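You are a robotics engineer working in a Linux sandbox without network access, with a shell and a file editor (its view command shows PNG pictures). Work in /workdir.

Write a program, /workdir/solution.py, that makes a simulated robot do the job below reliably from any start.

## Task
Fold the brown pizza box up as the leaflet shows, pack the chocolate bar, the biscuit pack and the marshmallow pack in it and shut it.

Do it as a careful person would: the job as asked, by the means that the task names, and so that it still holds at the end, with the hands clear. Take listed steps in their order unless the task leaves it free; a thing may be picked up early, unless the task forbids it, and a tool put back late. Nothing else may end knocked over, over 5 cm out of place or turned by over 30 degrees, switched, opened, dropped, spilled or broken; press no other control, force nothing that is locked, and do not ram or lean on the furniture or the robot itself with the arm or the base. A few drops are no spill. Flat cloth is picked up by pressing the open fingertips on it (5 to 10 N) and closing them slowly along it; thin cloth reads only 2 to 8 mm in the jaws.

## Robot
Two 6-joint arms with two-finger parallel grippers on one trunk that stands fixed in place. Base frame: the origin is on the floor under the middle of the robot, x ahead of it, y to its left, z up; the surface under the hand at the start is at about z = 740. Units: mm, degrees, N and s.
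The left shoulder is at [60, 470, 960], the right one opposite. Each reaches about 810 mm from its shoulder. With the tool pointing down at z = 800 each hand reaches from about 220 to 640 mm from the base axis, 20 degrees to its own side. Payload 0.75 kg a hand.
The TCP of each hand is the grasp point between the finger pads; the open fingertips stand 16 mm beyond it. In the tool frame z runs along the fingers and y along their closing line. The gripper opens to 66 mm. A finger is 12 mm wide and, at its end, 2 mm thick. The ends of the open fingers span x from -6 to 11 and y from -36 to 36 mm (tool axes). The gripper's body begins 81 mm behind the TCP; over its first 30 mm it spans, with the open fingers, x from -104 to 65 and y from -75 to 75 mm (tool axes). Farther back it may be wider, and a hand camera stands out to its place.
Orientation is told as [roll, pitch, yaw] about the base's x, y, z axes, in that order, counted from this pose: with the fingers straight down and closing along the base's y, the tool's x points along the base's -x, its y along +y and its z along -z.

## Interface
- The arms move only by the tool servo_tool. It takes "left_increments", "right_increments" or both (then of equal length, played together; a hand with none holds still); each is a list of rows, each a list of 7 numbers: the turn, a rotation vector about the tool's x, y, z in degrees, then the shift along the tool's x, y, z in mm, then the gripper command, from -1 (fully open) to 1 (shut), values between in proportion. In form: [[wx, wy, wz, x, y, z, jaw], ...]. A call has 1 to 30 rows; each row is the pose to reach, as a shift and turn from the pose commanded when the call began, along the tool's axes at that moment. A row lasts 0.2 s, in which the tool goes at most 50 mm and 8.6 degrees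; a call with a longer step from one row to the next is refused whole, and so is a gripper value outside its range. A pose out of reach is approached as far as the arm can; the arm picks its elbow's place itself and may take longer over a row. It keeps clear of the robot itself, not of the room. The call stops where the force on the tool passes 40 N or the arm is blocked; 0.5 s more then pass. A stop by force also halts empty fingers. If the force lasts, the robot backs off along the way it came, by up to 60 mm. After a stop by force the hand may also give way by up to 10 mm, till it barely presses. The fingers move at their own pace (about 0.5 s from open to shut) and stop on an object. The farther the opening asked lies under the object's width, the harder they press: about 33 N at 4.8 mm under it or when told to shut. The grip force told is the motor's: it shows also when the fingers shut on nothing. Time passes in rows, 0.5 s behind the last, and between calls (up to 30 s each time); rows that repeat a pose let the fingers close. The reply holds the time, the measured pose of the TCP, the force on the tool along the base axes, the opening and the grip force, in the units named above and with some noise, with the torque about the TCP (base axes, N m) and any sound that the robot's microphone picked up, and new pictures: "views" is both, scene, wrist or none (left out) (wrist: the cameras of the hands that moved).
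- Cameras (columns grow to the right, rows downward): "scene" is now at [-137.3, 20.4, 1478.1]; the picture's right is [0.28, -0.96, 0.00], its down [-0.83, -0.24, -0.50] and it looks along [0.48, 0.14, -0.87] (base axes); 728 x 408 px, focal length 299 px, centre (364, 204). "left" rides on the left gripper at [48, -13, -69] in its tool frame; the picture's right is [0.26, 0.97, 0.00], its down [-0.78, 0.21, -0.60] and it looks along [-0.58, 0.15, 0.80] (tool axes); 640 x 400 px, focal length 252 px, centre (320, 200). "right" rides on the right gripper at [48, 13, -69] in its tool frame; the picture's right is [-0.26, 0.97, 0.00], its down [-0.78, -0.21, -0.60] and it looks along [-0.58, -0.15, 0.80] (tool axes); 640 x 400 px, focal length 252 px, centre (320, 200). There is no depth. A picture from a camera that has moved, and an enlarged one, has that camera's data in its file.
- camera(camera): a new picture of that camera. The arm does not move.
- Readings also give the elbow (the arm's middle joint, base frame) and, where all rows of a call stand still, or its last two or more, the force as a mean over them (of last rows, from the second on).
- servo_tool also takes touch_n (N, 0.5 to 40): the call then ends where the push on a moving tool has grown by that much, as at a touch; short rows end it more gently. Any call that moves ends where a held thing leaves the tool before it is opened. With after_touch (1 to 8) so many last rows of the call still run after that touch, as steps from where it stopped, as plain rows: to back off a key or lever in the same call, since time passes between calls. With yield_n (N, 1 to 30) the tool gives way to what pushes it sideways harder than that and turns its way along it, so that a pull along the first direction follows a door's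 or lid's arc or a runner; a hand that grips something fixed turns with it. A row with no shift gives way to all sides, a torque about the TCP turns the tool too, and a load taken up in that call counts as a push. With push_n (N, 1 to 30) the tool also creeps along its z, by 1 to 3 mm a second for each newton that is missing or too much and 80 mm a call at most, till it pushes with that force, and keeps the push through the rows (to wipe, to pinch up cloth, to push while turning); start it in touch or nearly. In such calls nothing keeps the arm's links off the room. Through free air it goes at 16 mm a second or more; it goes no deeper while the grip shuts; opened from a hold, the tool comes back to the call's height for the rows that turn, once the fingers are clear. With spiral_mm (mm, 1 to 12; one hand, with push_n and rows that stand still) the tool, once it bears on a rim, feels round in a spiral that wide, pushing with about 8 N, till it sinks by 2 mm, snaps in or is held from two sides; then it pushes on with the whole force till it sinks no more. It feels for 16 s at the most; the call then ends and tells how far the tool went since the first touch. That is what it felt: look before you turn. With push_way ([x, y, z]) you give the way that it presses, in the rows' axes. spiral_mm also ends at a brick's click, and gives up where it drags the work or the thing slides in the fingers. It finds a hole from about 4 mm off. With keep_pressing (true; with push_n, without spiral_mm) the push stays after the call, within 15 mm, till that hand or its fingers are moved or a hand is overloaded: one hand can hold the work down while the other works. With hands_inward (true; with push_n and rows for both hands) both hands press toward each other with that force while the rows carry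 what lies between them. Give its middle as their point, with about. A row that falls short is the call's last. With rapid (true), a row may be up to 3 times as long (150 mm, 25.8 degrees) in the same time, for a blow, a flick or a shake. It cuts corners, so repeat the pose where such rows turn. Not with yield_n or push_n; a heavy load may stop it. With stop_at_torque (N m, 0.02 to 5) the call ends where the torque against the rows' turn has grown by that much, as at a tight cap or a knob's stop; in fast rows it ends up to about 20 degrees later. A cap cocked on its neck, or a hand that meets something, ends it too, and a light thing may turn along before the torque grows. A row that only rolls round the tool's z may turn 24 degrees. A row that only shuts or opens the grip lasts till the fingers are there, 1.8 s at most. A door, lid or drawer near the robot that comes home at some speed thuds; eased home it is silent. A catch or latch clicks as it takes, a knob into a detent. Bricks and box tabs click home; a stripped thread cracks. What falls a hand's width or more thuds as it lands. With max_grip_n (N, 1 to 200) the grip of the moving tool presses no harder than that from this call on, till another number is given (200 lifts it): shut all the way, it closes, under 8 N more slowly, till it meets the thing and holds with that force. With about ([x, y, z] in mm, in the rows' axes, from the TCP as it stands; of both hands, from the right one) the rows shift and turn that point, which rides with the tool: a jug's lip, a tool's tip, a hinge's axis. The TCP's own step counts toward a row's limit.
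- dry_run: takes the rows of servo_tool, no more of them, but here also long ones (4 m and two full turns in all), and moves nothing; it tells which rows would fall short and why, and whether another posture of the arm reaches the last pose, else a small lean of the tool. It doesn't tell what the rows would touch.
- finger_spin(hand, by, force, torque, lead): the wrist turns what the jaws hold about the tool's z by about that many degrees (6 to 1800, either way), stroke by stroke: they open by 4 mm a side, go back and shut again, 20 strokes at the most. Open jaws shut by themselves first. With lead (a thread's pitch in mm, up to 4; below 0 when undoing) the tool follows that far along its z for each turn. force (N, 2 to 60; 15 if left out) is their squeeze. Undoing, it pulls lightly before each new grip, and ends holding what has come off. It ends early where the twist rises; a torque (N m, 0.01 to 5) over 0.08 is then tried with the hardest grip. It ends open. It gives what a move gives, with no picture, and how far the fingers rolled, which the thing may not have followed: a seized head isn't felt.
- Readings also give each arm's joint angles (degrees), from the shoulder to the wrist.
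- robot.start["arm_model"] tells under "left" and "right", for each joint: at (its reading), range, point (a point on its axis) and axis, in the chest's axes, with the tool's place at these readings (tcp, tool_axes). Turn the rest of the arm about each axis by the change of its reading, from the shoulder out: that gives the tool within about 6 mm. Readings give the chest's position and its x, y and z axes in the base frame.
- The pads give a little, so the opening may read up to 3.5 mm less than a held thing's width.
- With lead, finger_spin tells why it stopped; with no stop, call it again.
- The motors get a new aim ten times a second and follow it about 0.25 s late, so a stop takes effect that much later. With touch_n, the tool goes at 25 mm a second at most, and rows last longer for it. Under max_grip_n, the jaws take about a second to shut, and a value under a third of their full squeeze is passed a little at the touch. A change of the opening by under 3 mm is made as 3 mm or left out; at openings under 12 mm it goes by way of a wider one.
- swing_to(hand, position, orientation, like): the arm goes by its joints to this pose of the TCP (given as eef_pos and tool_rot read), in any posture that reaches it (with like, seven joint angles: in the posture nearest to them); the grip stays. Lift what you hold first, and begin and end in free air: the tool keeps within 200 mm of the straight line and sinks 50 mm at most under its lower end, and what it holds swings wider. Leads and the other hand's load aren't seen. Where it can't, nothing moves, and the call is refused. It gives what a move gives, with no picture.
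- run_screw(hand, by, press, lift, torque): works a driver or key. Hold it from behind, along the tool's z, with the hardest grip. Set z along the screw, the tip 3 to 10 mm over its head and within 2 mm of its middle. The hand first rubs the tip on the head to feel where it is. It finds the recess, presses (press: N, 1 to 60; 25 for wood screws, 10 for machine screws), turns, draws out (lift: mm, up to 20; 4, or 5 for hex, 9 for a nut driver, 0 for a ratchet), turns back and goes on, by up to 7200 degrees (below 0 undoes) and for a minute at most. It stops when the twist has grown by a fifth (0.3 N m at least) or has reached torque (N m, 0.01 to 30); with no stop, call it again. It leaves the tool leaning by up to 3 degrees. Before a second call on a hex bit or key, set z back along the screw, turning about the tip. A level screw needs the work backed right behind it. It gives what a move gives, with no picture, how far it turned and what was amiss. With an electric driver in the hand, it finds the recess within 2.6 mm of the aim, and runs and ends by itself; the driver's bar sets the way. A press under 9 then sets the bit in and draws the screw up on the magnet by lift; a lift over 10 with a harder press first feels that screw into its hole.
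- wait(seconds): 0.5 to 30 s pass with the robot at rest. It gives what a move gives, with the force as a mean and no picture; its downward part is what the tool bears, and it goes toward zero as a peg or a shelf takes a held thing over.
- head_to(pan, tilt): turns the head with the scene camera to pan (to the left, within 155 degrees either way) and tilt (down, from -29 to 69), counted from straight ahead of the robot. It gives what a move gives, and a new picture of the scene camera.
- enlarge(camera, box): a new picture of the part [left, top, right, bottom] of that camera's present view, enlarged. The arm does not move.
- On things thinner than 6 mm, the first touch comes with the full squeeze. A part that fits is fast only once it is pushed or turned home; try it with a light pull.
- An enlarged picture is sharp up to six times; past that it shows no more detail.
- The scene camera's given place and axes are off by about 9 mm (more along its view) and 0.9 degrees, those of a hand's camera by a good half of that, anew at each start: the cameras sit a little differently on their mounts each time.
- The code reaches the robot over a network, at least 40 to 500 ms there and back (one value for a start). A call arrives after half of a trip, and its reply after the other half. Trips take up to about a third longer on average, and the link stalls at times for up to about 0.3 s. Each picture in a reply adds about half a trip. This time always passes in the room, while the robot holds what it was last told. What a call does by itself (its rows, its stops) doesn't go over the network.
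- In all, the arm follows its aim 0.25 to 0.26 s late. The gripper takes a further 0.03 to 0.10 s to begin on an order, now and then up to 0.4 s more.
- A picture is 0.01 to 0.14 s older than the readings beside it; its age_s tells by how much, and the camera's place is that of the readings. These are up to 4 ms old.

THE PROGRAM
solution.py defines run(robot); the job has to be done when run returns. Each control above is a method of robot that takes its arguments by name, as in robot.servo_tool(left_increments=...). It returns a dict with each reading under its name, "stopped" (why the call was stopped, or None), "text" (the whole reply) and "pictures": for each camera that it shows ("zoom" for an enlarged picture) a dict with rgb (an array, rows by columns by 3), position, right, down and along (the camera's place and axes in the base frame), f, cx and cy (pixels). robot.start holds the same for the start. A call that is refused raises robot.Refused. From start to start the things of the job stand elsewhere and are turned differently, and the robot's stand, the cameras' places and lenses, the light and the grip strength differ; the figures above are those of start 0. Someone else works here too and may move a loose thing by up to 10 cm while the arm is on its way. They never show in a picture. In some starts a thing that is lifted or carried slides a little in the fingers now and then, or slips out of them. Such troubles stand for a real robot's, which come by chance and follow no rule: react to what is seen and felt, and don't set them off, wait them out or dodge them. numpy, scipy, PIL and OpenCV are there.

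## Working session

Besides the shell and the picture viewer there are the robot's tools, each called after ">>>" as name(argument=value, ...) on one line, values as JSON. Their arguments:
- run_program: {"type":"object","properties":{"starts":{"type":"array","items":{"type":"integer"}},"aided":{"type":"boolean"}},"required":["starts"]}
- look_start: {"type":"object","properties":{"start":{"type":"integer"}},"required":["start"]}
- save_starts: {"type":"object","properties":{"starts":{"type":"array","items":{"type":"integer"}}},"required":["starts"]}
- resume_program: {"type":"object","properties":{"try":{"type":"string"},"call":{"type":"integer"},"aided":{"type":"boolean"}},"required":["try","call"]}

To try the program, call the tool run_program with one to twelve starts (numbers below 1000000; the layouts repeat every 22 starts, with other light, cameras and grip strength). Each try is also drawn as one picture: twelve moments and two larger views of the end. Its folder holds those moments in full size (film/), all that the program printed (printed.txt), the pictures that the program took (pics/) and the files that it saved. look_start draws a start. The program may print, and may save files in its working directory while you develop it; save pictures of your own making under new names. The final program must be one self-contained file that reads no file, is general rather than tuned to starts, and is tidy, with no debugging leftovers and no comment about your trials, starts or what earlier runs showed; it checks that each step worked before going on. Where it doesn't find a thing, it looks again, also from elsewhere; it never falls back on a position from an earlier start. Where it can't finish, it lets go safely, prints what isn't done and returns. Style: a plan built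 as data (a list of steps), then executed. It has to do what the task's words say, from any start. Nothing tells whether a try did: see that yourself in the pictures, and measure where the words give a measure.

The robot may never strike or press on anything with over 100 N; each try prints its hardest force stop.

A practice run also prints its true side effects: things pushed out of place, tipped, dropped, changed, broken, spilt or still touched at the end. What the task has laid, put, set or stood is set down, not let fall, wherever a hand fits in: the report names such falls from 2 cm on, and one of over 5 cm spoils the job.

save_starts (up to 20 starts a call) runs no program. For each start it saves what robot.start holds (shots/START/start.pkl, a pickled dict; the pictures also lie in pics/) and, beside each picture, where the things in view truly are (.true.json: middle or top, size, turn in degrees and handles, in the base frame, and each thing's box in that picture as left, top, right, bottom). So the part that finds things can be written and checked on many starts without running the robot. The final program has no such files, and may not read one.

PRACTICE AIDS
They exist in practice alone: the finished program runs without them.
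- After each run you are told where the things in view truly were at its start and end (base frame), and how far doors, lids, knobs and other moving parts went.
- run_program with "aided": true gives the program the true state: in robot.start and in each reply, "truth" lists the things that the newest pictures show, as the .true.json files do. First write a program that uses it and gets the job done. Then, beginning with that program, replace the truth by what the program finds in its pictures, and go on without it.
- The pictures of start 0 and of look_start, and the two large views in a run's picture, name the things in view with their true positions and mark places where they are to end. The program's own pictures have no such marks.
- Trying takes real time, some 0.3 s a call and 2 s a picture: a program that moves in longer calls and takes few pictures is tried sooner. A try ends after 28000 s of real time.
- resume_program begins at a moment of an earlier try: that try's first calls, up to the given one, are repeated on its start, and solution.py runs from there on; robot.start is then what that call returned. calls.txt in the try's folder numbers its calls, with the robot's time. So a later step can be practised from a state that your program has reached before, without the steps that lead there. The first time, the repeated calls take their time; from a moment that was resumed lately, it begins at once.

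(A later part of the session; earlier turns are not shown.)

```bash
cd /workdir && cat src/a_head.py src/b_arm.py src/c_card.py
```

```text
"""Folds a pizza box from its flat blank, packs three packs in it and shuts it.

Lengths are in mm, angles in degrees, forces in N. The box frame has its origin on the table under the
middle of the box's floor, Y toward the lid, X toward the box's right side and Z up.
"""
import cv2
import numpy as np
from scipy.spatial.transform import Rotation

TABLE = 740.
HANDS = ('left', 'right')
X, Y, Z = np.eye(3)


class Failed(Exception):
    """A step could not be done."""


def unit(v):
    return np.asarray(v, float) / np.linalg.norm(v)


def turn(vector):
    """The rotation matrix of a rotation vector."""
    return cv2.Rodrigues(np.radians(np.asarray(vector, float)))[0]


def turn_of(R):
    return np.degrees(Rotation.from_matrix(R).as_rotvec())


def frame(z, y):
    """Tool axes with the fingers along z, closing as nearly along y as that allows."""
    z = unit(z)
    y = unit(y - z * (y @ z))
    return np.c_[np.cross(y, z), y, z]


def wrap(angle):
    return (angle + 180) % 360 - 180


# ---------------------------------------------------------------------------------------------- arms

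SHOULDER = {'left': np.array([60., 470, 960]), 'right': np.array([60., -470, 960])}
UPPER_ARM, FOREARM, HAND = 305.9, 300., 199.8
DOWN = np.diag([-1., 1, -1])
FLANGE = np.array([[0., 0, 1], [0, 1, 0], [-1, 0, 0]])
STIFFNESS = np.array([3.2, 7., 4.6, 1.1, 1.9, .6])      # N m per degree
PLAY = np.array([.13, .71, .37, .12, .16, .15])         # how far friction keeps each joint behind its aim
TIP_X, TIP_Z = 3.7, 16.5                                # middle of a fingertip's edge in the tool frame


def joints_of(hand, p, R):
    """Joint angles of the elbow-up posture."""
    W = p - HAND * R[:, 2] - SHOULDER[hand]
    D = min(np.linalg.norm(W), UPPER_ARM + FOREARM - 1)
    rise = np.arctan2(W[2], np.hypot(*W[:2])) + np.arccos((UPPER_ARM ** 2 + D * D - FOREARM ** 2) / (2 * UPPER_ARM * D))
    bend = np.arccos((D * D - UPPER_ARM ** 2 - FOREARM ** 2) / (2 * UPPER_ARM * FOREARM))
    q = np.degrees([np.arctan2(W[1], W[0]), -rise, bend])
    Q = (turn(Z * q[0]) @ turn(Y * (q[1] + q[2]))).T @ R @ FLANGE.T
    wrist = [np.arctan2(Q[1, 0], -Q[2, 0]), np.arccos(np.clip(Q[0, 0], -1, 1)), np.arctan2(Q[0, 1], Q[0, 2])]
    return np.r_[q, np.degrees(wrist)]


def chain(hand, q):
    """The tool's place and axes, and a point and the axis of each joint."""
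    p, R, points, axes = SHOULDER[hand], np.eye(3), [], []
    for angle, axis, length in zip(q, (Z, Y, Y, X, Y, X), (0, UPPER_ARM, FOREARM, 0, 0, HAND)):
        R = R @ turn(axis * angle)
        points.append(p)
        axes.append(R @ axis)
        p = p + length * R[:, 0]
    return p, R @ FLANGE, np.array(points), np.array(axes)


def block(low, high):
    return np.array([[x, y, z] for x in (low[0], high[0]) for y in (low[1], high[1]) for z in (low[2], high[2])], float)


def arm_hulls(hand, q, width):
    """The arm as convex pieces, each given by its corners (base frame)."""
    p, R, points, _ = chain(hand, q)
    lens = 13 if hand == 'right' else -13
    parts = [np.vstack([block((-2, s * width / 2, 17), (9.5, s * (width / 2 + 1), 17)),
                        block((-26, s * width / 2, -81), (35, s * (width / 2 + 28), -45))]) for s in (-1, 1)]
    parts += [block((-32, -75, -115), (28, 75, -81)), block((-32, -30, -230), (32, 30, -115)),
              block((-108, -24, -150), (-30, 24, -98)), block((30, lens - 12, -100), (66, lens + 12, -62))]
    link = block((-38,) * 3, (38,) * 3)
    return [part @ R.T + p for part in parts] + [np.vstack([link + points[k], link + points[k + 1]]) for k in (1, 2)]


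def read_pose(reply, hand):
    return (np.array(reply[hand + '_eef_pos'], float),
            Rotation.from_euler('xyz', reply[hand + '_tool_rot'], degrees=True).as_matrix() @ DOWN)


# ------------------------------------------------------------------------------------------ the blank

def mirror(points, sx=1, sy=1):
    return [(x * sx, y * sy) for x, y in points]


def across(*points):
    return list(points) + mirror(points[::-1], -1)


CARD = 3.
EAR = [(94.5, 93.2), (141.1, 93.2), (141.1, 132), (131.3, 152.4), (94.5, 152.4)]
WING = [(87.3, 151.5), (103.5, 161), (118.5, 177), (127, 192), (130.5, 207), (130.5, 306.5), (87.3, 323)]
TAB = [(34, -201), (67.5, -201), (66.5, -206), (35, -206)]
# Each panel: the panel it hangs on, a point of its crease, the way it lies from there, its flat outlines.
PANELS = {
    'floor': (None, (0, 0), (0, 1), [across((93, -96.6), (93, 96.7))]),
    'front': ('floor', (0, -96.6), (0, -1), [across((93.5, -96.6), (93.5, -147.7))]),
    'rim': ('front', (0, -147.7), (0, -1), [across((89.5, -147.7), (89.5, -154.2))]),
    'inner': ('rim', (0, -154.2), (0, -1), [across((89.4, -154.2), (86.8, -202.3)), TAB, mirror(TAB, -1)]),
    'back': ('floor', (0, 96.7), (0, 1), [across((92.5, 96.7), (92.5, 147.5))]),
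    'lid': ('back', (0, 147.5), (0, 1), [across((87.3, 147.5), (87.3, 331))]),
    'flap': ('lid', (0, 331), (0, 1), [across((83.2, 331), (71, 372.7))])}
for _sign, _side in ((1, 'right'), (-1, 'left')):
    PANELS[_side + ' side'] = ('floor', (91.5 * _sign, 0), (_sign, 0),
                               [mirror([(91.5, -93.2), (143, -93.2), (143, 93.2), (91.5, 93.2)], _sign)])
    PANELS[_side + ' front ear'] = (_side + ' side', (0, -93.2), (0, -1), [mirror(EAR, _sign, -1)])
    PANELS[_side + ' back ear'] = (_side + ' side', (0, 93.2), (0, 1), [mirror(EAR, _sign)])
    PANELS[_side + ' wing'] = ('lid', (87.3 * _sign, 0), (_sign, 0), [mirror(WING, _sign)])
NAMES = list(PANELS)
OUTLINES = [(i, np.array(points, float)) for i, name in enumerate(NAMES) for points in PANELS[name][3]]


def panel_frames(angles):
    """For each panel, the rotation and shift from the flat blank to the box frame (angles: one a panel)."""
    R, t = np.tile(np.eye(3), (len(NAMES), 1, 1)), np.zeros((len(NAMES), 3))
    for i, name in enumerate(NAMES[1:], 1):
        parent, crease, way, _ = PANELS[name]
        k, crease = NAMES.index(parent), np.array([*crease, CARD / 2])
        fold = turn(np.array([way[1], -way[0], 0]) * angles[i])
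        R[i], t[i] = R[k] @ fold, R[k] @ (crease - fold @ crease) + t[k]
    return R, t


def card_hulls(frames):
    return [np.vstack([np.c_[points, np.full(len(points), z)] for z in (0, CARD)]) @ frames[0][i].T + frames[1][i]
            for i, points in OUTLINES]


def edge_samples(step=5.):
    """Points on the edges of both faces of each panel: their panels, flat places and edge directions."""
    rows = []
    for i, points in OUTLINES:
        for a, b in zip(points, np.roll(points, -1, 0)):
            count = max(1, int(np.linalg.norm(b - a) / step))
            rows += [[i, *(a + (k + .5) / count * (b - a)), z, *unit(b - a), 0] for k in range(count) for z in (0, CARD)]
    rows = np.array(rows)
    return rows[:, 0].astype(int), rows[:, 1:4], rows[:, 4:]


EDGE_PANEL, EDGE_POINT, EDGE_WAY = edge_samples()


def place(frames, panels, points):
    return np.einsum('nij,nj->ni', frames[0][panels], points) + frames[1][panels]


def finger_samples():
    """Points on the outline of the open fingertips (tool frame), edge directions and points inside."""
    rows = []
    for s in (-1, 1):
        near, far = np.array([8.8, 33.3 * s, 17.]), np.array([-1.5, 33.3 * s, 17.])
        for start, way, spots in ((near, far - near, np.linspace(.2, .8, 6)),
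                                  (far, np.array([-.14, 0, -1]), np.linspace(2, 10, 5)),
                                  (near, np.array([.2, .46 * s, -1]), np.linspace(2, 14, 7))):
            rows += [[start + u * way, unit(way), (near + far) / 2 - 10 * Z] for u in spots]
    return np.array(rows).transpose(1, 0, 2)


FINGER_POINT, FINGER_WAY, FINGER_INSIDE = finger_samples()
```

```bash
cd /workdir && cat src/d_eye.py
```

```text
# --------------------------------------------------------------------------------------------- seeing

class View:
    """A picture with its camera's data (a hand camera's in the tool frame) and the readings of the arms."""

    def __init__(self, camera, picture, reply):
        self.camera, self.rgb = camera, np.asarray(picture['rgb'])
        self.size = np.array(self.rgb.shape[1::-1])
        self.f, self.centre = picture['f'], np.array([picture['cx'], picture['cy']]) - .5
        self.p = np.array(picture['position'], float)
        self.C = Rotation.from_matrix(np.c_[picture['right'], picture['down'], picture['along']]).as_matrix()
        self.q = {hand: joints_of(hand, *read_pose(reply, hand)) for hand in HANDS}
        self.widths = {hand: reply[hand + '_grip_width'] for hand in HANDS}
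        self.open = camera in HANDS and self.widths[camera] > 65.3
        if camera in HANDS:
            p, R = read_pose(reply, camera)
            self.p, self.C = R.T @ (self.p - p), R.T @ self.C
        self.smooth = cv2.GaussianBlur(self.rgb.astype(np.float32), (0, 0), .8) + 6
        red, self.green, blue = cv2.split(self.smooth)
        self.redness, self.blueness = np.log(red / self.green), np.log(blue / self.green)
        self.brown = 2 * red - self.green - blue
        self.tone = np.clip(np.minimum(self.redness, -.04 - self.blueness) / .08, -1, 1)    # 1 on card, -1 off it
        self.hidden = np.zeros(2 * self.size[::-1], np.uint8)

    def project(self, pose, points):
        d = (points - pose[0]) @ pose[1]
        return self.centre + self.f * d[..., :2] / np.maximum(d[..., 2:], 1)

    def normals(self, pose, points, ways):
        uv = self.project(pose, points)
        n = (self.project(pose, points + .2 * ways) - uv)[:, ::-1] * [1, -1]
        return uv, n / (np.linalg.norm(n, axis=1)[:, None] + 1e-9)

    @staticmethod
    def sample(image, uv):
        uv = np.float32(uv)
        return cv2.remap(image, uv[..., 0], uv[..., 1], cv2.INTER_LINEAR)

    def profiles(self, image, uv, n, steps):
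        line = uv[:, None] + n[:, None] * steps[:, None]
        return np.mean([self.sample(image, line + o * n[:, None, ::-1] * [1, -1]) for o in (-1.5, 0, 1.5)], 0)

    def silhouette(self, pose, hulls):
        """Convex pieces as this camera should see them, drawn at twice the picture's size."""
        mask = np.zeros(2 * self.size[::-1], np.uint8)
        for Q in hulls:
            depth = (Q - pose[0]) @ pose[1][:, 2] - 20
            a, b = np.nonzero((depth[:, None] > 0) & (depth <= 0))
            Q = np.vstack([Q[depth > 0], Q[a] + (Q[b] - Q[a]) * (depth[a] / (depth[a] - depth[b]))[:, None]])
            if len(Q) > 2:
                cv2.fillConvexPoly(mask, cv2.convexHull(np.int32(self.project(pose, Q) * 8 + 2)), 1, shift=2)
        return mask

    def card_edges(self, pose, frames, reach):
        """Matches the outline of the blank with steps from card to table: samples, normals, places found."""
        mask, points = self.silhouette(pose, card_hulls(frames)), place(frames, EDGE_PANEL, EDGE_POINT)
        uv, n = self.normals(pose, points, place(frames, EDGE_PANEL, EDGE_POINT + EDGE_WAY) - points)

        def covered(d, mask=mask):
            at = np.clip(np.round((uv + n * d) * 2 + .5), 0, 2 * self.size - 1).astype(int)
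            return mask[at[:, 1], at[:, 0]] > 0
        n *= np.where(covered(3), -1, 1)[:, None]
        seen = np.nonzero(((points - pose[0]) @ pose[1][:, 2] > 30) & (uv > 6).all(1) & (uv < self.size - 7).all(1)
                          & covered(-2) & ~(covered(1) | covered(3) | covered(5) | covered(0, self.hidden)))[0]
        uv, n, self.expected = uv[seen], n[seen], len(seen)
        if not len(seen):
            return seen, n, uv
        steps = np.arange(-reach - 4, reach + 4.1, .5)
        tone = self.profiles(self.tone, uv, n, steps)
        total, k, rows = np.cumsum(tone, 1), np.arange(8, len(steps) - 8), np.arange(len(seen))
        score = np.minimum(total[:, k - 1] - total[:, k - 8], total[:, k] - total[:, k + 7]) / 7
        score *= (tone[:, k] > 0) & (tone[:, k + 1] <= 0)
        best = np.argmax((score > .2) * (1.5 - abs(steps[k]) / reach + .3 * score), 1)
        uv = uv + n * steps[k[best], None]
        fall = -np.diff(self.profiles(self.brown, uv, n, np.arange(-4, 3.1, .5)))
        fall = np.maximum(fall - .4 * fall.max(1)[:, None], 0) + 1e-6
        uv += n * (fall @ np.arange(-3.75, 3, .5) / fall.sum(1))[:, None]
        found = (score[rows, best] > .2) & (self.sample(self.hidden, 2 * uv[None])[0] == 0)
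        return seen[found], n[found], uv[found]

    def finger_normals(self, mount):
        uv, n = self.normals(mount, FINGER_POINT, FINGER_WAY)
        return uv, n * np.sign(((uv - self.project(mount, FINGER_INSIDE)) * n).sum(1))[:, None]

    def finger_edges(self, mount, reach=4):
        uv, n = self.finger_normals(mount)
        steps = np.arange(-reach - 1, reach + 1.1, .25)
        light = self.profiles(self.green, uv, n, steps)
        rise = light[:, 8:] - light[:, :-8]
        weight = np.maximum(rise - .6 * rise.max(1)[:, None], 0)
        shift = (weight * steps[4:-4]).sum(1) / (weight.sum(1) + 1e-9)
        found = np.nonzero(rise.max(1) > 25)[0]
        return found, n[found], (uv + n * shift[:, None])[found]

    def find_fingers(self):
        """The shift of the camera on its mount at which the open fingertips are where the picture has them."""
        n = self.finger_normals((self.p, self.C))[1]
        grid = np.stack(np.meshgrid(*[np.arange(-r, r + .1) for r in (12, 11, 18)]), -1).reshape(-1, 1, 3)
        uv = self.project((self.p, self.C), FINGER_POINT - grid)
        light = np.log(self.green)
        contrast = np.clip(self.sample(light, uv + 2.5 * n) - self.sample(light, uv - 2.5 * n), -.6, .6)
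        return grid[contrast.mean(1).argmax(), 0]


class Eye:
    """One running estimate, with its covariance, of all that the pictures tell.

    It holds the scene camera's error, each arm's joint offsets and camera mount, the pose of the box
    and the angle of each crease.
    """
    ERROR = {'scene': np.arange(0, 6), 'left': np.arange(6, 18), 'right': np.arange(18, 30)}
    BOX, ANGLES = np.arange(30, 33), np.arange(33, 33 + len(NAMES))

    def __init__(self):
        arm = [1.2, .7, .7, 2, 2, 2, 4, 4, 7, .4, .4, .4]
        spread = np.array([6, 6, 12, .7, .7, .7] + 2 * arm + [.01] * (3 + len(NAMES)))
        self.x, self.P = np.zeros(len(spread)), np.diag(spread ** 2)
        self.mounted = set()

    def offsets(self, hand):
        return self.x[self.ERROR[hand][:6]]

    def box(self, x=None):
        cx, cy, yaw = (self.x if x is None else x)[self.BOX]
        return np.array([cx, cy, TABLE]), turn(Z * yaw)

    def index(self, name):
        return self.ANGLES[NAMES.index(name)]

    def angle(self, name):
        return self.x[self.index(name)]

    def doubt(self, name):
        return self.P[self.index(name), self.index(name)] ** .5

    def expect(self, name, angle, spread):
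        self.forget([self.index(name)], [angle], [spread])

    def forget(self, indices, values, spreads):
        self.x[indices], self.P[indices], self.P[:, indices] = values, 0, 0
        self.P[indices, indices] = np.square(spreads)

    def loosen(self, shift, yaw):
        """Allows for the box having moved."""
        self.P[self.BOX, self.BOX] += np.square([shift, shift, yaw])

    def mount(self, view, x):
        e = x[self.ERROR[view.camera]]
        return view.p + e[6:9], turn(e[9:]) @ view.C

    def camera(self, view, x=None):
        """Where the camera of a view truly is, in the base frame."""
        x = self.x if x is None else x
        e = x[self.ERROR[view.camera]]
        if view.camera == 'scene':
            return view.p + view.C @ e[:3], view.C @ turn(e[3:])
        (p, R), (pm, C) = chain(view.camera, view.q[view.camera] + e[:6])[:2], self.mount(view, x)
        return p + R @ pm, R @ C

    def scene(self, view, x):
        """The camera in the box frame and the panels' frames; x ends with this picture's own small error."""
        (p, C), (origin, B) = self.camera(view, x), self.box(x)
        return (B.T @ (p + x[-6:-3] - origin), B.T @ turn(x[-3:]) @ C), panel_frames(x[self.ANGLES])

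    def hide_arms(self, view):
        hulls = [hull for hand in HANDS for k, hull in enumerate(arm_hulls(hand, view.q[hand] + self.offsets(hand), view.widths[hand]))
                 if hand != view.camera or k < 2]
        view.hidden = cv2.dilate(view.silhouette(self.camera(view), hulls), np.ones((17, 17)))

    def update(self, view, reaches=(14, 8, 4, 3), slack=1.):
        """Fits the estimate to a picture; gives the panel of each edge sample that matches."""
        if view.open and view.camera not in self.mounted:
            self.forget(self.ERROR[view.camera][6:9], view.find_fingers(), [2, 2, 3])
            self.mounted.add(view.camera)
        self.hide_arms(view)
        own = slack * np.array([.3] * 3 + [.1] * 3) * (1 if view.camera in HANDS else .1)
        prior = np.r_[self.x, np.zeros(6)]
        known = np.diag(np.r_[self.x * 0, own ** -2])
        known[:-6, :-6] = np.linalg.inv(self.P)
        x, free = prior.copy(), np.r_[self.ERROR[view.camera], self.BOX, self.ANGLES[1:], -6:0]
        for reach in reaches:
            seen, normal, goal = view.card_edges(*self.scene(view, x), reach)
            tips = view.finger_edges(self.mount(view, x)) if view.open else None

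            def misses(x):
                pose, frames = self.scene(view, x)
                miss = ((view.project(pose, place(frames, EDGE_PANEL[seen], EDGE_POINT[seen])) - goal) * normal).sum(1)
                if tips:
                    uv = view.project(self.mount(view, x), FINGER_POINT[tips[0]])
                    miss = np.r_[miss, ((uv - tips[2]) * tips[1]).sum(1)]
                return miss
            start, first = x, misses(x)
            J = np.zeros((len(first), len(x)))
            for i in free:
                J[:, i] = (misses(x + .01 * np.eye(len(x))[i]) - first) / .01
            for scale in np.geomspace(reach / 2, max(reach / 6, .7), 5):
                miss = first + J @ (x - start)
                weight = (1 + (miss / scale) ** 2) ** -2 / (3 * scale) ** 2
                A = known + J.T @ (J * weight[:, None])
                x = x - np.linalg.solve(A, J.T @ (weight * miss) + known @ (x - prior))
        self.x, self.P = x[:-6], np.linalg.inv(A)[:-6, :-6]
        self.share = (abs(miss[:len(seen)]) < 1.5).sum() / max(1, view.expected)
        self.last = view, x, goal, miss[:len(seen)]  # DEV
        return EDGE_PANEL[seen][abs(miss[:len(seen)]) < 1.5]

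    def table_map(self, view, image, height=0., cell=4.):
        """A picture laid on the table: rows along the base's x from 100, columns along y from -600."""
        x, y = np.meshgrid(np.arange(100, 900, cell), np.arange(-600, 600, cell), indexing='ij')
        return view.sample(image, view.project(self.camera(view), np.dstack([x, y, x * 0 + TABLE + height])))

    def find_blank(self, view):
        """Seeks the flat blank all over the table; gives how well it fits, up to 1."""
        card = (view.redness > 0) & (view.redness < .33) & (view.blueness < -.1) & (view.blueness > -.55)
        seen = self.table_map(view, np.float32(card * 1. - (view.redness < -.1)), CARD)
        best = (-np.inf,)
        for yaw in range(0, 360, 3):
            shape = np.zeros((201, 201), np.uint8)
            for _, points in OUTLINES:
                cv2.fillConvexPoly(shape, np.int32(np.round(points @ turn(Z * yaw)[:2, :2].T / 4 + 100))[:, ::-1], 1)
            kernel = np.float32(2. * shape - cv2.dilate(shape, np.ones((9, 9))))
            score = cv2.filter2D(seen, -1, kernel, borderType=cv2.BORDER_CONSTANT) / abs(kernel).sum()
            row, column = np.unravel_index(score.argmax(), score.shape)
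            best = max(best, (score.max(), 100 + 4 * row, -600 + 4 * column, yaw))
        self.forget(self.BOX, best[1:], [20, 20, 4])
        return best[0]
```

```bash
cd /workdir && cat src/e_move.py src/f_job.py
```

```text
# --------------------------------------------------------------------------------------------- moving

OPEN = 66.


class Goal:
    """Where a hand is to be: its true pose, its opening and the force it is to exert (base frame).

    What is left out stays as it was. A goal marked free is reached by the joints instead of on a line.
    """

    def __init__(self, p=None, R=None, width=None, push=None, free=False):
        self.p, self.R, self.width, self.push, self.free = p, R, width, push, free

    def after(self, last):
        return Goal(*[getattr(last, k) if getattr(self, k) is None else getattr(self, k)
                      for k in ('p', 'R', 'width', 'push')], self.free)


class Arms:
    """Moves the hands to true poses, allowing for joint offsets, joint friction and softness."""

    def __init__(self, robot, eye):
        self.robot, self.eye, self.reply = robot, eye, robot.start
        self.goal, self.sent, self.q, self.way = {}, {}, {}, {}
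        for hand in HANDS:
            self.take_over(hand, min(OPEN, self.width(hand)))

    def call(self, name, **arguments):
        reply = getattr(self.robot, name)(**arguments)
        DEV.called(reply)  # DEV
        if 'left_eef_pos' in reply:
            self.reply = reply
        return reply

    def width(self, hand):
        return self.reply[hand + '_grip_width']

    def force(self, hand):
        return np.array(self.reply[hand + '_contact_force'], float)

    def torque(self, hand):
        return np.array(self.reply[hand + '_wrist_torque'], float)

    def pose(self, hand):
        """Where the hand truly is."""
        return chain(hand, joints_of(hand, *read_pose(self.reply, hand)) + self.eye.offsets(hand))[:2]

    def take_over(self, hand, width):
        """Starts afresh from where the hand is read to be."""
        self.sent[hand] = read_pose(self.reply, hand)
        self.q[hand], self.way[hand] = joints_of(hand, *self.sent[hand]), np.zeros(6)
        self.goal[hand] = Goal(*self.pose(hand), width, np.zeros(3))

    def trim(self, hand):
        """In free air: takes what the hand lies off its goal into the next move."""
        if DEV.fake: return  # DEV
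        (p, R), (p_goal, R_goal) = read_pose(self.reply, hand), chain(hand, self.q[hand])[:2]
        self.sent[hand] = (self.sent[hand][0] + .8 * (p - p_goal), turn(.8 * turn_of(R @ R_goal.T)) @ self.sent[hand][1])

    def rows(self, hand, goals, speed, spin):
        rows, last = [], self.goal[hand]
        for goal in goals:
            goal = goal.after(last)
            if goal.free:
                qa, qb = joints_of(hand, last.p, last.R), joints_of(hand, goal.p, goal.R)

                def between(u):
                    return chain(hand, qa + u * (qb - qa))[:2]
            else:
                def between(u):
                    return last.p + u * (goal.p - last.p), turn(u * turn_of(goal.R @ last.R.T)) @ last.R
            poses = [between(u) for u in np.linspace(0, 1, 9)]
            count = 8 * max(max(np.linalg.norm(b[0] - a[0]) / speed, np.linalg.norm(turn_of(b[1] @ a[1].T)) / spin)
                            for a, b in zip(poses, poses[1:]))
            count = max(1, int(np.ceil(max(count, np.linalg.norm(goal.push - last.push) / 7) - 1e-3)))
            rows += [Goal(*between(u), goal.width, last.push + u * (goal.push - last.push))
                     for u in np.arange(1, count + 1) / count]
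            last = goal
        return rows

    def command(self, hand, goal):
        """The pose to ask for, so that the hand comes to its goal."""
        q = joints_of(hand, goal.p, goal.R) - self.eye.offsets(hand)
        self.way[hand] = np.clip(self.way[hand] * (not goal.push.any()) + wrap(q - self.q[hand]) / .1, -1, 1)
        self.q[hand] = q
        if DEV.fake: return goal.p, goal.R  # DEV
        p, _, points, axes = chain(hand, q)
        lead = PLAY * self.way[hand] + np.cross(axes, p - points) @ goal.push / 1000 / STIFFNESS
        lead[1] -= .23 + .0031 * (np.linalg.norm((p - SHOULDER[hand])[:2]) - 450)
        lead[4] -= .12
        return chain(hand, q + lead)[:2]

    def move(self, paths, speed=28., spin=6.5, views=None, **options):
        """Takes each hand named through its goals; a hand that presses on something keeps pressing."""
        paths = {hand: self.rows(hand, goals, speed, spin) for hand, goals in paths.items()}
        paths.update({hand: [goal] for hand, goal in self.goal.items() if hand not in paths and goal.push.any()})
        count = max(map(len, paths.values()))
        for first in range(0, count, 30):
            arguments = dict(options, views=views) if views and first + 30 >= count else dict(options)
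            for hand, rows in paths.items():
                (p0, R0), increments = self.sent[hand], []
                for k in range(first, min(count, first + 30)):
                    self.goal[hand] = goal = rows[min(k, len(rows) - 1)]
                    self.sent[hand] = p, R = self.command(hand, goal)
                    increments.append(np.r_[turn_of(R0.T @ R), R0.T @ (p - p0), 1 - 2 * goal.width / OPEN].tolist())
                arguments[hand + '_increments'] = increments
            reply = self.call('servo_tool', **arguments)
            if reply['stopped']:
                for hand in paths:
                    self.take_over(hand, self.goal[hand].width)
                raise Failed(f'a move was stopped: {reply["stopped"]}')
        return reply


# ---------------------------------------------------------------------------------------- the handwork

HOME = {'left': np.array([300., 380, 1000]), 'right': np.array([300., -400, 1050])}
OTHER = {'left': 'right', 'right': 'left'}
REST = np.zeros(3)


def strain(hand, p, R):
    """How awkward a pose is for an arm: under 1 where it is well within reach."""
    q = joints_of(hand, p, R)
    reach = np.linalg.norm(p - HAND * R[:, 2] - SHOULDER[hand])
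    return max((reach - 520) / 65, (q[1] + 40) / 27, (abs(q[3]) - 90) / 60, (abs(q[5]) - 100) / 65, (abs(q[4] - 70) - 25) / 28)


class Job:
    def __init__(self, robot):
        self.eye = Eye()
        self.arms = Arms(robot, self.eye)
        self.overview = None

    # ----- poses in the box frame

    def at(self, point, R, finger=0., width=None, push=None, free=False):
        """The goal that puts a fingertip at a point; finger is its place along the closing line."""
        origin, B = self.eye.box()
        low_corner = TIP_X - 5 * np.clip(8 * R[2, 0], -1, 1)
        return Goal(origin + B @ (point - R @ [low_corner, finger, TIP_Z]), B @ R, width,
                    None if push is None else B @ push, free)

    def home(self, hand):
        toward = unit((HOME[hand] - SHOULDER[hand]) * [1, 1, 0])
        return Goal(HOME[hand], frame(-Z, np.cross(Z, toward)), None, REST, free=True)

    def lifted(self, hand, height):
        goal = self.arms.goal[hand]
        return Goal(goal.p + Z * max(0, TABLE + height - goal.p[2]), push=REST)

    # ----- looking

    def take_in(self, camera, picture, **options):
        if DEV.fake: return np.zeros(200, int)  # DEV
        if AID: [self.eye.expect(k, DEV.true(k), .3) for k in NAMES[1:] if k in DEV.things]  # DEV
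        matched = self.eye.update(View(camera, picture, self.arms.reply), **options)
        DEV.draw(self)  # DEV
        return matched

    def look(self, hand, **options):
        return self.take_in(hand, self.arms.call('camera', camera=hand)['pictures'][hand], **options)

    def look_from_head(self, **options):
        """An enlarged picture of the box from the scene camera."""
        (origin, B), view = self.eye.box(), self.overview
        points = place(panel_frames(self.eye.x[Eye.ANGLES]), EDGE_PANEL, EDGE_POINT) @ B.T + origin
        uv = view.project(self.eye.camera(view), points)
        half = ((np.ptp(uv, axis=0) / 2 + 10) / view.size).max() * view.size
        middle = np.clip((uv.min(0) + uv.max(0)) / 2, half, view.size - half)
        reply = self.arms.call('enlarge', camera='scene', box=[int(v) for v in np.r_[middle - half, middle + half]])
        return self.take_in('scene', reply['pictures']['zoom'], **options)

    # ----- steps

    def survey(self):
        self.arms.move({hand: [self.lifted(hand, 260), self.home(hand), Goal(width=OPEN)] for hand in HANDS})
        reply = self.arms.call('head_to', pan=0, tilt=55)
        self.overview = View('scene', reply['pictures']['scene'], reply)
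        if DEV.fake: return self.eye.forget(Eye.BOX, DEV.fake, [1, 1, 1])  # DEV
        self.eye.find_blank(self.overview)
        self.eye.update(self.overview, (8, 4, 3))
        self.look_from_head()

    def calibrate(self):
        """Each hand looks at the flat blank in several postures, which tells where it truly is."""
        origin, B = self.eye.box()
        for veer, lean, roll, height in ((0, 30, 0, 130), (40, 35, -30, 110), (-40, 35, 30, 110), (0, 25, 70, 90), (0, 25, -70, 90)):
            paths = {}
            for hand, spot in (('left', -130 * Y), ('right', 190 * Y)):
                spot = origin + B @ spot
                toward = turn(Z * veer) @ unit((spot - SHOULDER[hand]) * [1, 1, 0])
                R = turn(np.cross(toward, Z) * lean) @ frame(-Z, np.cross(Z, toward)) @ turn(Z * roll)
                sight = R @ [-.3, 0, 1]
                paths[hand] = [Goal(spot + sight * height / sight[2] * [.5, .5, 1], R, OPEN, free=True), Goal()]
            reply = self.arms.move(paths, views='wrist')
            for hand in HANDS:
                matched = self.take_in(hand, reply['pictures'][hand], reaches=(36, 24, 14, 8, 4, 3) if not veer and not roll else (14, 8, 4, 3))
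                DEV.log(hand, len(matched), self.eye.x[Eye.ERROR[hand]])  # DEV
        self.arms.move({hand: [self.lifted(hand, 200), self.home(hand)] for hand in HANDS})

    # ----- holding and pinching

    def tool(self, lean, toward, closing):
        """Tool axes (box frame): fingers leaning from straight down toward a level direction."""
        return frame(turn(np.cross(toward, Z) * lean) @ -Z, closing)

    def cost(self, hand, goals):
        return max(strain(hand, goal.p, goal.R) for goal in goals)

    def go_over(self, hand, goal, height=150, **options):
        """Brings a hand through free air to a goal, and trims it there."""
        above = Goal(goal.p + Z * max(0, TABLE + height - goal.p[2]), goal.R, goal.width, REST, free=True)
        self.arms.move({hand: [self.lifted(hand, height), above, goal, Goal()]}, **options)
        self.arms.trim(hand)

    def bear_down(self, hand, goal, force):
        """Sets a hand down and makes it press with that force."""
        near = Goal(goal.p + 2 * Z, goal.R, goal.width, REST)
        self.arms.move({hand: [near, Goal(goal.p, push=-.8 * force * Z), Goal(), Goal()]}, speed=6)
        for _ in range(2):
            lack = force - self.arms.force(hand)[2]
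            if abs(lack) < 2.5:
                break
            self.arms.move({hand: [Goal(push=self.arms.goal[hand].push - np.clip(lack, -8, 8) * Z), Goal(), Goal()]})

    def hold(self, hand, point, toward, force=18.):
        """Presses the box on the table with both open fingertips."""
        tools = [self.tool(lean, toward, s * np.cross(Z, toward)) for lean in (30, 38, 45) for s in (1, -1)]
        R = min(tools, key=lambda R: self.cost(hand, [self.at(point, R)]))
        self.go_over(hand, self.at(point + 15 * Z, R, width=OPEN))
        self.bear_down(hand, self.at(point, R), force)
        DEV.hand(self, hand, 'hold')  # DEV

    def clear(self, *hands, height=170):
        self.arms.move({hand: [Goal(push=REST), self.lifted(hand, height), self.home(hand)] for hand in hands})

    def recheck(self):
        self.eye.loosen(8, 2)
        self.look_from_head(reaches=(40, 24, 14, 8, 4, 3))

    def pry(self, hand, name, crease, out, length, base, inset, until):
        """Bends a flat panel up with one hand: one fingertip pins the card, the other lifts the panel's edge.

        The crease passes through a point and the panel reaches that length out from it; base holds the
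        tool's axes with both tips level. Strokes follow one another till the panel has been at that angle.
        """
        arms, axis, finger = self.arms, np.cross(out, Z), -np.sign(base[:, 1] @ out)
        pin, angles = crease - inset * out + CARD * Z, np.arange(0., 120)
        edge = (length - 1.5j) * np.exp(1j * np.radians(angles)) + inset - 1.5j

        def seen_by_jaws(roll):
            """For each angle of the panel: the opening at its edge, and how far up the finger that lies."""
            local = edge * np.exp(-1j * np.radians(roll))
            return local.real, local.imag

        def goal(roll, width, command=None, lift=0.):
            return self.at(pin + lift * Z, turn(axis * roll) @ base, finger * width / 2, command)

        level, rest = -2.4, self.eye.angle(name)
        self.go_over(hand, goal(level, OPEN, OPEN, 20 + length * np.sin(np.radians(rest))), views='wrist')
        self.take_in(hand, arms.reply['pictures'][hand])
        idle = arms.torque(hand)
        self.bear_down(hand, goal(level, OPEN), 22)
        for stroke in range(6):
            roll = level if rest < 6 else 0.
            DEV.hand(self, hand, 'seat', name)  # DEV
            for _ in range(4 * (rest < 6)):
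                share = (arms.torque(hand) - idle) @ self.eye.box()[1] @ axis
                if -.5 < share < -.1:
                    break
                level = roll = roll + np.clip(.7 * (share + .3), -.4, .5)
                arms.move({hand: [goal(roll, OPEN), Goal(), Goal()]})
                DEV.hand(self, hand, f'level {roll:.1f}', name)  # DEV
            width, height = [np.interp(rest, angles, v) for v in seen_by_jaws(roll)]
            arms.move({hand: [goal(roll, width - 2, width - 8), Goal(), Goal(), Goal()]}, max_grip_n=10)
            DEV.hand(self, hand, f'closed {width:.1f}', name)  # DEV
            path = []
            for roll in np.arange(roll + 3, 29, 3):
                widths, heights = seen_by_jaws(roll)
                angle = angles[abs(heights - height)[:100].argmin()]
                width = np.interp(angle, angles, widths)
                path.append(goal(roll, width - 2, width - 8))
                if angle >= until:
                    break
            arms.move({hand: path + [Goal()]}, views='wrist')
            gripped = arms.reply[hand + '_grasp_force'] > 2
            DEV.hand(self, hand, f'rolled {width:.1f} {angle}', name)  # DEV
            rest = max(rest, angle - 17.5) if gripped else rest
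            back = level if rest < 6 else 0.
            arms.move({hand: [goal((roll + back) / 2, OPEN, OPEN), goal(back, OPEN), Goal(), Goal()]}, spin=4, views='wrist')
            if gripped and angle >= until:
                break
        self.eye.expect(name, rest, 5)

    def stand_side(self, name, sign, hand):
        arms, out = self.arms, sign * X
        crease = np.array([91.5 * sign, 45 if hand == 'right' else -45, 0])
        axis = np.cross(out, Z)
        tools = [self.tool(lean, -Y if hand == 'right' else Y, s * X) for lean in (0, 10, 20, 30, 40) for s in (1, -1)]
        base = min(tools, key=lambda R: .3 * (1 + R[2, 2]) + max(.5, self.cost(hand, [self.at(crease + 25 * out, turn(axis * t) @ R) for t in (0, 28)])))
        DEV.log('base', base[:, 2], base[:, 1])  # DEV
        self.pry(hand, name, crease, out, 51.5, base, 9.5, 72)
        finger = -np.sign(base[:, 1] @ out)
        pin = crease - 9.5 * out + CARD * Z
        arms.move({hand: [self.at(pin, base, finger * w / 2, w - 3) for w in (56, 46, 40, 34, 28, 22, 16)] + [Goal()]}, max_grip_n=14, views='wrist')
        DEV.hand(self, hand, 'squeezed', name)  # DEV
        foot = crease + CARD * Z
        arms.move({hand: [Goal(push=REST), self.at(foot + 3 * Z, base, width=0), Goal(), Goal()]}, max_grip_n=200, views='wrist')
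        DEV.hand(self, hand, 'pinched', name)  # DEV
        arms.move({hand: [self.at(foot, base, push=-14 * Z), self.at(foot + .5 * Z, turn(axis * 18) @ base), Goal()]}, spin=3, views='wrist')
        DEV.hand(self, hand, 'bent', name)  # DEV
        arms.move({hand: [self.at(foot, turn(axis * 2) @ base), self.at(foot + 4 * Z, base, push=REST), Goal(width=40), Goal(), self.lifted(hand, 100)]}, spin=4, views='wrist')
        DEV.hand(self, hand, 'left', name)  # DEV
        self.eye.expect(name, 90, 5)
        self.clear(hand)
        self.recheck()
```

```bash
cd /workdir && cat build.py dev/hooks.py dev/run.py dev/x3.py dev/x4.py dev/fake2.py dev/sub.py dev/m.py; ls runs | tail -8; ls runs/031*; cat runs/031*/log.txt | cut -c1-220
```

```text
"""python3 build.py EXPERIMENT.py [RUNDIR K]   |   python3 build.py final"""
import sys,glob,base64,pickle,re,py_compile
parts=[open(f).read() for f in sorted(glob.glob('/workdir/src/[a-f]_*.py'))]
if sys.argv[1]=='final':
    t=''.join(parts)+open('/workdir/src/g_plan.py').read()
    t=''.join(l for l in t.splitlines(True) if not l.rstrip().endswith('# DEV'))
else:
    res=None
    if len(sys.argv)>2:
        d=glob.glob(f'/workdir/runs/{sys.argv[2]}*')[0]; k=int(sys.argv[3]); raw=open(f'{d}/ck{k:02d}.pkl','rb').read()
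        res=(k,base64.b64encode(raw).decode()); print('resume',d.split('/')[-1],'call',pickle.loads(raw)['n'])
    t=''.join(parts)+'\n'+open('/workdir/dev/hooks.py').read()+f'RESUME = {res!r}\n'+open(sys.argv[1]).read()+'\n'+open('/workdir/dev/run.py').read()
open('/workdir/solution.py','w').write(t); py_compile.compile('/workdir/solution.py',doraise=True)
import pickle, traceback, base64
np.set_printoptions(precision=1, suppress=True, linewidth=220)
SHORT = {'front wall': 'front', 'wall top': 'rim', 'inner wall': 'inner', 'back wall': 'back', 'right lid wing': 'right wing', 'left lid wing': 'left wing', 'lid flap': 'flap', 'front flap': 'flap', 'tuck flap': 'flap'}
def abbr(k): return ''.join(w[0] for w in k.split()) if ' ' in k else k
class Dev:
    def __init__(s): s.n = 0; s.things = {}; s.f = open('log.txt', 'w'); s.fake = False; s.reply = None
    def called(s, r):
        s.n += 1; t = r.get('truth')
        for x in (t['things'] if isinstance(t, dict) else t) if t else []:
            k = x['name'].replace('brown pizza box ', ''); s.things[SHORT.get(k, k)] = x
        heard = [l for l in r.get('text', '').split('\n') if 'sound' in l.lower() or 'heard' in l.lower()]
        if heard: s.log('   HEARD', heard)
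        if r.get('stopped'): s.log('   STOP', r['stopped'][:120])
    def log(s, *a): print(s.n, *a, file=s.f); s.f.flush()
    def true(s, k): return s.things[k]['now'] if k in s.things else np.nan
    def state(s, job, tag=''):
        e = job.eye; b = s.things.get('brown pizza box')
        s.log(tag, 'box', e.x[e.BOX], round(getattr(e, 'share', 0), 2), *([b['centre'], b['yaw'] % 360, b['tilt']] if b else []), ' '.join(f'{abbr(k)} {e.angle(k):.0f}~{e.doubt(k):.0f}/{s.true(k):.0f}' for k in NAMES[1:] if abs(e.angle(k)) > 1 or abs(s.true(k)) > 1))
    def hand(s, job, h, tag='', *panels):
        o, B = job.eye.box(); p, R = job.arms.pose(h); w = job.arms.width(h); g = job.arms.goal[h]
        s.log(tag, h[0], *[B.T @ (p + R @ [TIP_X, k * w / 2, TIP_Z] - o) for k in (-1, 1)], 'dR', B.T @ turn_of(R @ g.R.T), 'F', np.int32(B.T @ job.arms.force(h)), 'T', np.int32(100 * B.T @ job.arms.torque(h)), 'w', w, 'g', job.arms.reply[h + '_grasp_force'], *[f'{abbr(k)} {s.true(k):.1f}' for k in panels])
    def draw(s, job):
        if s.fake: return
        view, x, goal, miss = job.eye.last; im = np.uint8(255 * (view.rgb / 255.) ** .7).copy(); pose, fr = job.eye.scene(view, x); im[view.hidden[::2, ::2] > 0, 2] |= 64
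        for i, P in OUTLINES:
            Q = np.c_[P, np.full(len(P), 1.5)] @ fr[0][i].T + fr[1][i]
            if ((Q - pose[0]) @ pose[1][:, 2] > 10).all(): cv2.polylines(im, [np.int32(view.project(pose, Q) * 4)], True, (255, 0, 255), 1, cv2.LINE_AA, 2)
        for u, m in zip(goal, miss): cv2.circle(im, tuple(np.int32(u + .5).tolist()), 1, (255, 255, 0) if abs(m) < 1.5 else (255, 0, 0), -1)
        cv2.imwrite(f'fit{s.n:03d}_{view.camera}.jpg', im[:, :, ::-1])
    def save(s, job, k):
        if s.fake: return
        d = dict(n=s.n, things=s.things, eye={a: b for a, b in vars(job.eye).items() if a != 'last'}, goal={h: vars(g) for h, g in job.arms.goal.items()}, arms={a: getattr(job.arms, a) for a in ('sent', 'q', 'way')},
                 job={a: b for a, b in vars(job).items() if a not in ('eye', 'arms') and not isinstance(b, View)})
        pickle.dump(d, open(f'ck{k:02d}.pkl', 'wb'))
    def load(s, job, blob):
        d = pickle.loads(base64.b64decode(blob)); s.n = d['n']; s.things = d['things']; vars(job.eye).update(d['eye']); vars(job.arms).update(d['arms']); vars(job).update(d['job'])
        job.arms.goal = {h: Goal(**g) for h, g in d['goal'].items()}
DEV = Dev()
AID = True
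def run(robot):
    DEV.fake = robot.fake_box if type(robot).__name__ == 'Fake' else False; DEV.n = -1; DEV.called(robot.start)
    job = Job(robot); first = 0
    if RESUME and not DEV.fake:
        first = RESUME[0] + 1; DEV.load(job, RESUME[1]); job.overview = View('scene', job.arms.call('camera', camera='scene')['pictures']['scene'], job.arms.reply)
    try:
        for k, (what, step, args) in list(enumerate(PLAN))[first:]:
            DEV.log('==', k, what); step(job, *args); DEV.state(job, f'ck{k}'); DEV.save(job, k)
    except Exception:
        DEV.log(traceback.format_exc()[-700:]); print('EXC', traceback.format_exc()[-200:])
def curve(self, name, sign, hand):
    arms, out = self.arms, sign * X
    crease = np.array([91.5 * sign, 45, 0]); axis = np.cross(out, Z); base = self.tool(25, -Y, X); finger = -np.sign(base[:, 1] @ out)
    pin, angles = crease - 9.5 * out + CARD * Z, np.arange(0., 120)
    edge = (51.5 - 1.5j) * np.exp(1j * np.radians(angles)) + 9.5 - 1.5j
    def jaws(roll):
        l = edge * np.exp(-1j * np.radians(roll)); return l.real, l.imag
    def goal(roll, width, command=None, lift=0.): return self.at(pin + lift * Z, turn(axis * roll) @ base, finger * width / 2, command)
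    st = lambda t: DEV.hand(self, hand, t, name)
    self.go_over(hand, goal(-2.6, OPEN, OPEN, 20), views='wrist'); self.take_in(hand, arms.reply['pictures'][hand])
    self.bear_down(hand, goal(-2.9, OPEN), 20); rest = 0
    for top, dwell in ((28, 0), (16, 15), (40, 0), (50, 0), (50, 0), (50, 0)):
        roll = -2.9 if rest < 6 else 0.
        width, height = [np.interp(rest, angles, v) for v in jaws(roll)]
        arms.move({hand: [goal(roll, width - 2, width - 8), Goal(), Goal(), Goal()]}, max_grip_n=10 if rest < 6 else 16); path = []
        for roll in np.arange(roll + 3, top + 1, 3):
            W, H = jaws(roll); angle = angles[abs(H - height)[:110].argmin()]; width = np.interp(angle, angles, W); path.append(goal(roll, width - 2, width - 8))
        arms.move({hand: path + [Goal()]}, views='wrist'); st(f'rolled {width:.1f} {angle}')
        if dwell: arms.move({hand: [Goal()] * 5 * dwell}, views='wrist'); st('dwelt')
        arms.move({hand: [goal(roll, w, w) for w in np.arange(width, OPEN, 4)] + [goal(roll, OPEN, OPEN), Goal(), Goal()]}, views='wrist'); st('opened')
        arms.move({hand: [goal(0, OPEN), Goal(), Goal()]}, spin=4, views='wrist'); st('rest')
        rest = DEV.true(name) if not DEV.fake else rest + 10
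        if rest > 44: break
    arms.move({hand: [goal(0, w, w - 3) for w in (56, 46, 40, 34, 28, 22, 16)] + [Goal()]}, max_grip_n=24, views='wrist'); st('squeezed')
    if arms.width(hand) > 25: return
    for t, w in ((0, 12), (15, 11), (30, 10), (45, 9)):
        arms.move({hand: [goal(0, 30, 30), goal(0, w, w - 3), goal(t, w), Goal(), Goal()]}, speed=4, spin=3, max_grip_n=200, views='wrist'); st('bent')
        arms.move({hand: [goal(0, w), goal(0, 30, 30), goal(0, 45, 45), goal(0, 60, 60), Goal(), Goal()]}, spin=3, views='wrist'); st('rest')
PLAN = [('survey', Job.survey, ()), ('calibrate', Job.calibrate, ()), ('near', curve, ('right side', 1, 'right'))]
def curve(self, name, sign, hand):
    arms, out = self.arms, sign * X
    if not DEV.fake:
        arms.take_over(hand, 30); self.eye.x[Eye.BOX] += [-1, 2, 0]
    crease = np.array([91.5 * sign, 45, 0]); axis = np.cross(out, Z); base = self.tool(15, -Y, X); finger = -np.sign(base[:, 1] @ out)
    pin = crease - 3 * out + CARD * Z
    def goal(roll, width, command=None, lift=0., push=None): return self.at(pin + lift * Z, turn(axis * roll) @ base, finger * width / 2, command, push)
    st = lambda t: DEV.hand(self, hand, t, name)
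    def mv(*g, **k):
        for _ in range(3):
            try: return arms.move({hand: list(g)}, views='wrist', **k)
            except Failed: g = g[-3:]
    mv(goal(0, 30, 30, push=-12 * Z), Goal(), Goal())
    for t, dwell in ((0, 0), (10, 0), (20, 0), (20, 25), (20, 0), (35, 0), (50, 0)):
        mv(goal(0, 30, 30, push=-12 * Z), goal(0, 16, 16), goal(0, 3, 0), Goal(), Goal(), speed=5, max_grip_n=200)
        mv(goal(t, 3, push=-12 * Z), Goal(), Goal(), spin=3); st(('bent', t))
        if dwell: mv(*[Goal()] * 5 * dwell); st('dwelt')
        mv(goal(0, 3, push=-12 * Z), Goal(), Goal(), spin=3); mv(goal(0, 30, 30, push=-12 * Z), goal(0, 45, 45), goal(0, 60, 60), Goal(), Goal()); st('rest')
    mv(*[Goal()] * 100); st('later')
PLAN = [('survey', Job.survey, ()), ('calibrate', Job.calibrate, ()), ('near', curve, ('right side', 1, 'right'))]
"""kinematics-only stand-in: python3 dev/fake2.py START..  (reach, step size, clearance, python errors of solution.py)"""
import sys,os,pickle,json,numpy as np
os.chdir('/workdir/tmp'); sys.path.insert(0,'/workdir/dev'); import body
from scipy.spatial.transform import Rotation as Rot
from scipy.spatial import cKDTree
class Fake:
    class Refused(Exception): pass
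    def __init__(s,n,G):
        s.G=G; s.start=pickle.load(open(f'/workdir/shots/{n}/start.pkl','rb')); d={}
        for c in ['scene','left','right']:
            for x in json.load(open(f'/workdir/shots/{n}/pics/000_{c}.true.json'))['things']: d[x['name']]=x
        s.things=d; b=d['brown pizza box']; s.fake_box=[*b['centre'][:2],b['yaw']%360]
        s.st=dict(s.start); s.n=0; s.w={'left':66,'right':66}; s.P={h:G['read_pose'](s.st,h) for h in s.w}; s.rows=0; s.pics=0; s.msgs=[]
    def chk(s,h,p,R):
        G=s.G; q=G['joints_of'](h,p,R); D=np.linalg.norm(p-199.8*R[:,2]-G['SHOULDER'][h]); bad=[]
        if D>600: bad.append(f'far{D:.0f}')
        if q[4]<8 or q[4]>125: bad.append('pitch')
        if q[1]+78.8>69.5: bad.append('sh')
        if abs(q[3])>170 or abs(q[5])>172: bad.append('roll')
        p0,R0=s.P[h]
        if np.linalg.norm(p-p0)>49.5 or np.linalg.norm(G['turn_of'](R@R0.T))>8.55: bad.append('STEP')
        o=G['OTHER'][h]; A=body.cloud(h,p,R,s.w[h])
        if np.linalg.norm(p-s.P[o][0])<400:
            d=body.clearance(A,body.cloud(o,*s.P[o],s.w[o]))
            if d<15: bad.append(f'hands{d:.0f}')
        if A[0][:,2].min()<745: bad.append(f'table{A[0][:,2].min():.0f}')
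        Q=np.vstack(A)
        if ((Q[:,0]<178)&(Q[:,2]<895)).any(): bad.append('plate')
        s.P[h]=(p,R); s.st[h+'_eef_pos']=list(p); s.st[h+'_tool_rot']=list(Rot.from_matrix(R@G['DOWN']).as_euler('xyz',degrees=True)); s.st[h+'_grip_width']=s.w[h]
        return f'{s.n}{h[0]}:{",".join(bad)}' if bad else None
    def out(s):
        r=dict(s.st); r['pictures']=dict(s.start['pictures']); r['pictures']['zoom']=r['pictures']['scene']; return r
    def servo_tool(s,**k):
        s.n+=1; P=dict(s.P); ms={}; s.pics+=bool(k.get('views'))
        n=len(k.get('left_increments') or k['right_increments']); s.rows+=n
        for i in range(n):
            for h in ('left','right'):
                if h+'_increments' in k:
                    r=k[h+'_increments'][i]; p,R=P[h]; s.w[h]=33*(1-r[6]); m=s.chk(h,p+R@r[3:6],R@Rot.from_rotvec(np.radians(r[:3])).as_matrix())
                    if m: ms.setdefault(h,[]).append(m)
        for m in ms.values(): s.msgs.append(m[len(m)//2])
        return s.out()
    def __getattr__(s,name):
        def f(**k): s.n+=1; s.pics+=1; return s.out()
        return f
for n in (sys.argv[1:] if sys.argv[1]!='all' else range(22)):
    G={'__name__':'x'}; exec(compile(open('/workdir/solution.py').read(),'solution.py','exec'),G)
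    f=Fake(int(n),G); G['run'](f); print('start',n,'calls',f.n,'pics',f.pics,'s',f.rows//5,' '.join(f.msgs[:14]),len(f.msgs) or '')
def sub(f,a,b,n=1):
    f=f if '/' in f else __import__('glob').glob(f'/workdir/src/{f}_*.py')[0]
    t=open(f).read(); assert t.count(a)>=1,(f,a); open(f,'w').write(t.replace(a,b) if n==0 else t.replace(a,b,n))
def cut(f,a,b,new):
    """replace from the start of a up to (not including) b"""
    f=f if '/' in f else __import__('glob').glob(f'/workdir/src/{f}_*.py')[0]
    t=open(f).read(); i=t.index(a); j=t.index(b,i+1) if b else len(t); open(f,'w').write(t[:i]+new+t[j:])
"""m.py RUN COLS SCALE glob.. (globs relative to the run folder; RUN = number or number_start)"""
import sys,glob
from PIL import Image, ImageDraw
d=glob.glob(f'/workdir/runs/{sys.argv[1]}*')[0]; cols=int(sys.argv[2]); sc=float(sys.argv[3]); fs=[]
for p in sys.argv[4:]: fs+=sorted(f for f in glob.glob(f'{d}/{p}*')+glob.glob(f'{d}/*/{p}*') if f[-4:] in('.png','.jpg'))
W,H=int(640*sc),int(400*sc); im=Image.new('RGB',(W*cols,H*((len(fs)+cols-1)//cols)))
for k,f in enumerate(fs):
    i=Image.open(f).convert('RGB')
    if f.endswith('png'): i=i.point(lambda v:int(255*(v/255)**.7))
    s=min(W/i.width,H/i.height); i=i.resize((int(i.width*s),int(i.height*s)),Image.LANCZOS); ImageDraw.Draw(i).text((3,3),f.split('/')[-1][:-4],fill=(255,255,0)); im.paste(i,((k%cols)*W,(k//cols)*H))
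im.save('/workdir/tmp/a.png')
026_start16
026_start4
027_start14
027_start4
028_start4
029_start14
030_start14
031_start14
calls.txt
ck02.pkl
film
film.png
log.txt
pics
printed.txt
solution.py
0    STOP stopped in row 6 (right hand): the held thing left the tool; the commanded pose is now the measured one
10 == 2 near
13 ('bent', 0) r [94.7 42.5  2.6] [96.7 42.5  2.6] dR [ 0.8 -0.7 -0.2] F [5 3 7] T [ -5  19 -14] w 2.0 g 29.0 rs 89.4
15 rest r [83.8 45.4  2.9] [143.7  44.8   2.7] dR [ 0.3  0.2 -0.6] F [-2  0  3] T [ 2 28  5] w 59.9 g 0.9 rs 49.5
17 ('bent', 10) r [95.5 42.   2.7] [97.5 42.   3. ] dR [ 0.8 -0.3 -0.2] F [4 2 5] T [  5  35 -19] w 2.0 g 32.3 rs 98.0
19 rest r [82.2 45.3  2.8] [142.3  45.    2.4] dR [ 0.2  0.3 -0.3] F [-3 -1  4] T [7 7 4] w 60.1 g 1.1 rs 53.8
21 ('bent', 20) r [94.4 41.5  2.7] [96.6 41.5  3.5] dR [0.8 0.1 0.4] F [6 2 8] T [ 24  47 -10] w 2.3 g 30.3 rs 104.9
23 rest r [81.9 45.3  2.8] [142.7  44.4   2.5] dR [ 0.4  0.3 -0.9] F [-3  0  5] T [ 3 37 -2] w 60.8 g 0.7 rs 57.9
25 ('bent', 20) r [95.  40.6  2.6] [97.  40.6  3.3] dR [ 0.9 -0.2  0.4] F [5 3 9] T [ 28  46 -12] w 2.1 g 31.9 rs 106.1
30 dwelt r [93.5 40.4  2.7] [95.2 40.4  3.4] dR [ 0.8 -0.3  0.1] F [3 1 8] T [ 21  17 -12] w 1.8 g 31.5 rs 108.7
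32 rest r [82.  44.2  2.9] [142.6  43.8   2.1] dR [ 0.1  0.7 -0.4] F [-5 -2  7] T [16 20 12] w 60.6 g 0.8 rs 63.7
34 ('bent', 20) r [94.6 41.6  2.5] [96.6 41.6  3.3] dR [ 0.9 -0.2  0.3] F [ 6  4 11] T [ 38  43 -14] w 2.1 g 31.6 rs 106.3
36 rest r [82.8 44.7  2.7] [143.3  44.4   2.5] dR [ 0.3  0.3 -0.4] F [-3  0  5] T [-5 31  2] w 60.5 g 1.4 rs 63.7
38 ('bent', 35) r [89.4 39.5  3. ] [92.4 39.6  5. ] dR [0.5 1.4 1. ] F [5 1 9] T [ 44 147 -12] w 3.6 g 32.1 rs 115.6
40 rest r [82.9 45.5  2.8] [143.4  45.2   2.3] dR [ 0.3  0.4 -0.3] F [-2  0  3] T [-2 35  4] w 60.5 g 1.4 rs 66.0
42 ('bent', 50) r [86.  36.6  2.7] [94.3 36.9 12.1] dR [-0.5  1.8  1.4] F [ 6  2 15] T [ 21 169 -15] w 12.6 g 31.4 rs 119.6
44 rest r [84.  45.7  3. ] [144.2  45.3   2.7] dR [ 0.4  0.3 -0.4] F [-2  0  3] T [-1 28  3] w 60.2 g 0.8 rs 69.3
48 later r [84.4 45.8  2.8] [144.6  45.4   2.6] dR [ 0.4  0.2 -0.4] F [-2  0  4] T [ 5 21  4] w 60.2 g 0.9 rs 69.3
48 ck2 box [389.4 -54.  184. ] 0.98 [387.0, -38.0, 741.0] 184.0 0 rs -0~0/69
```

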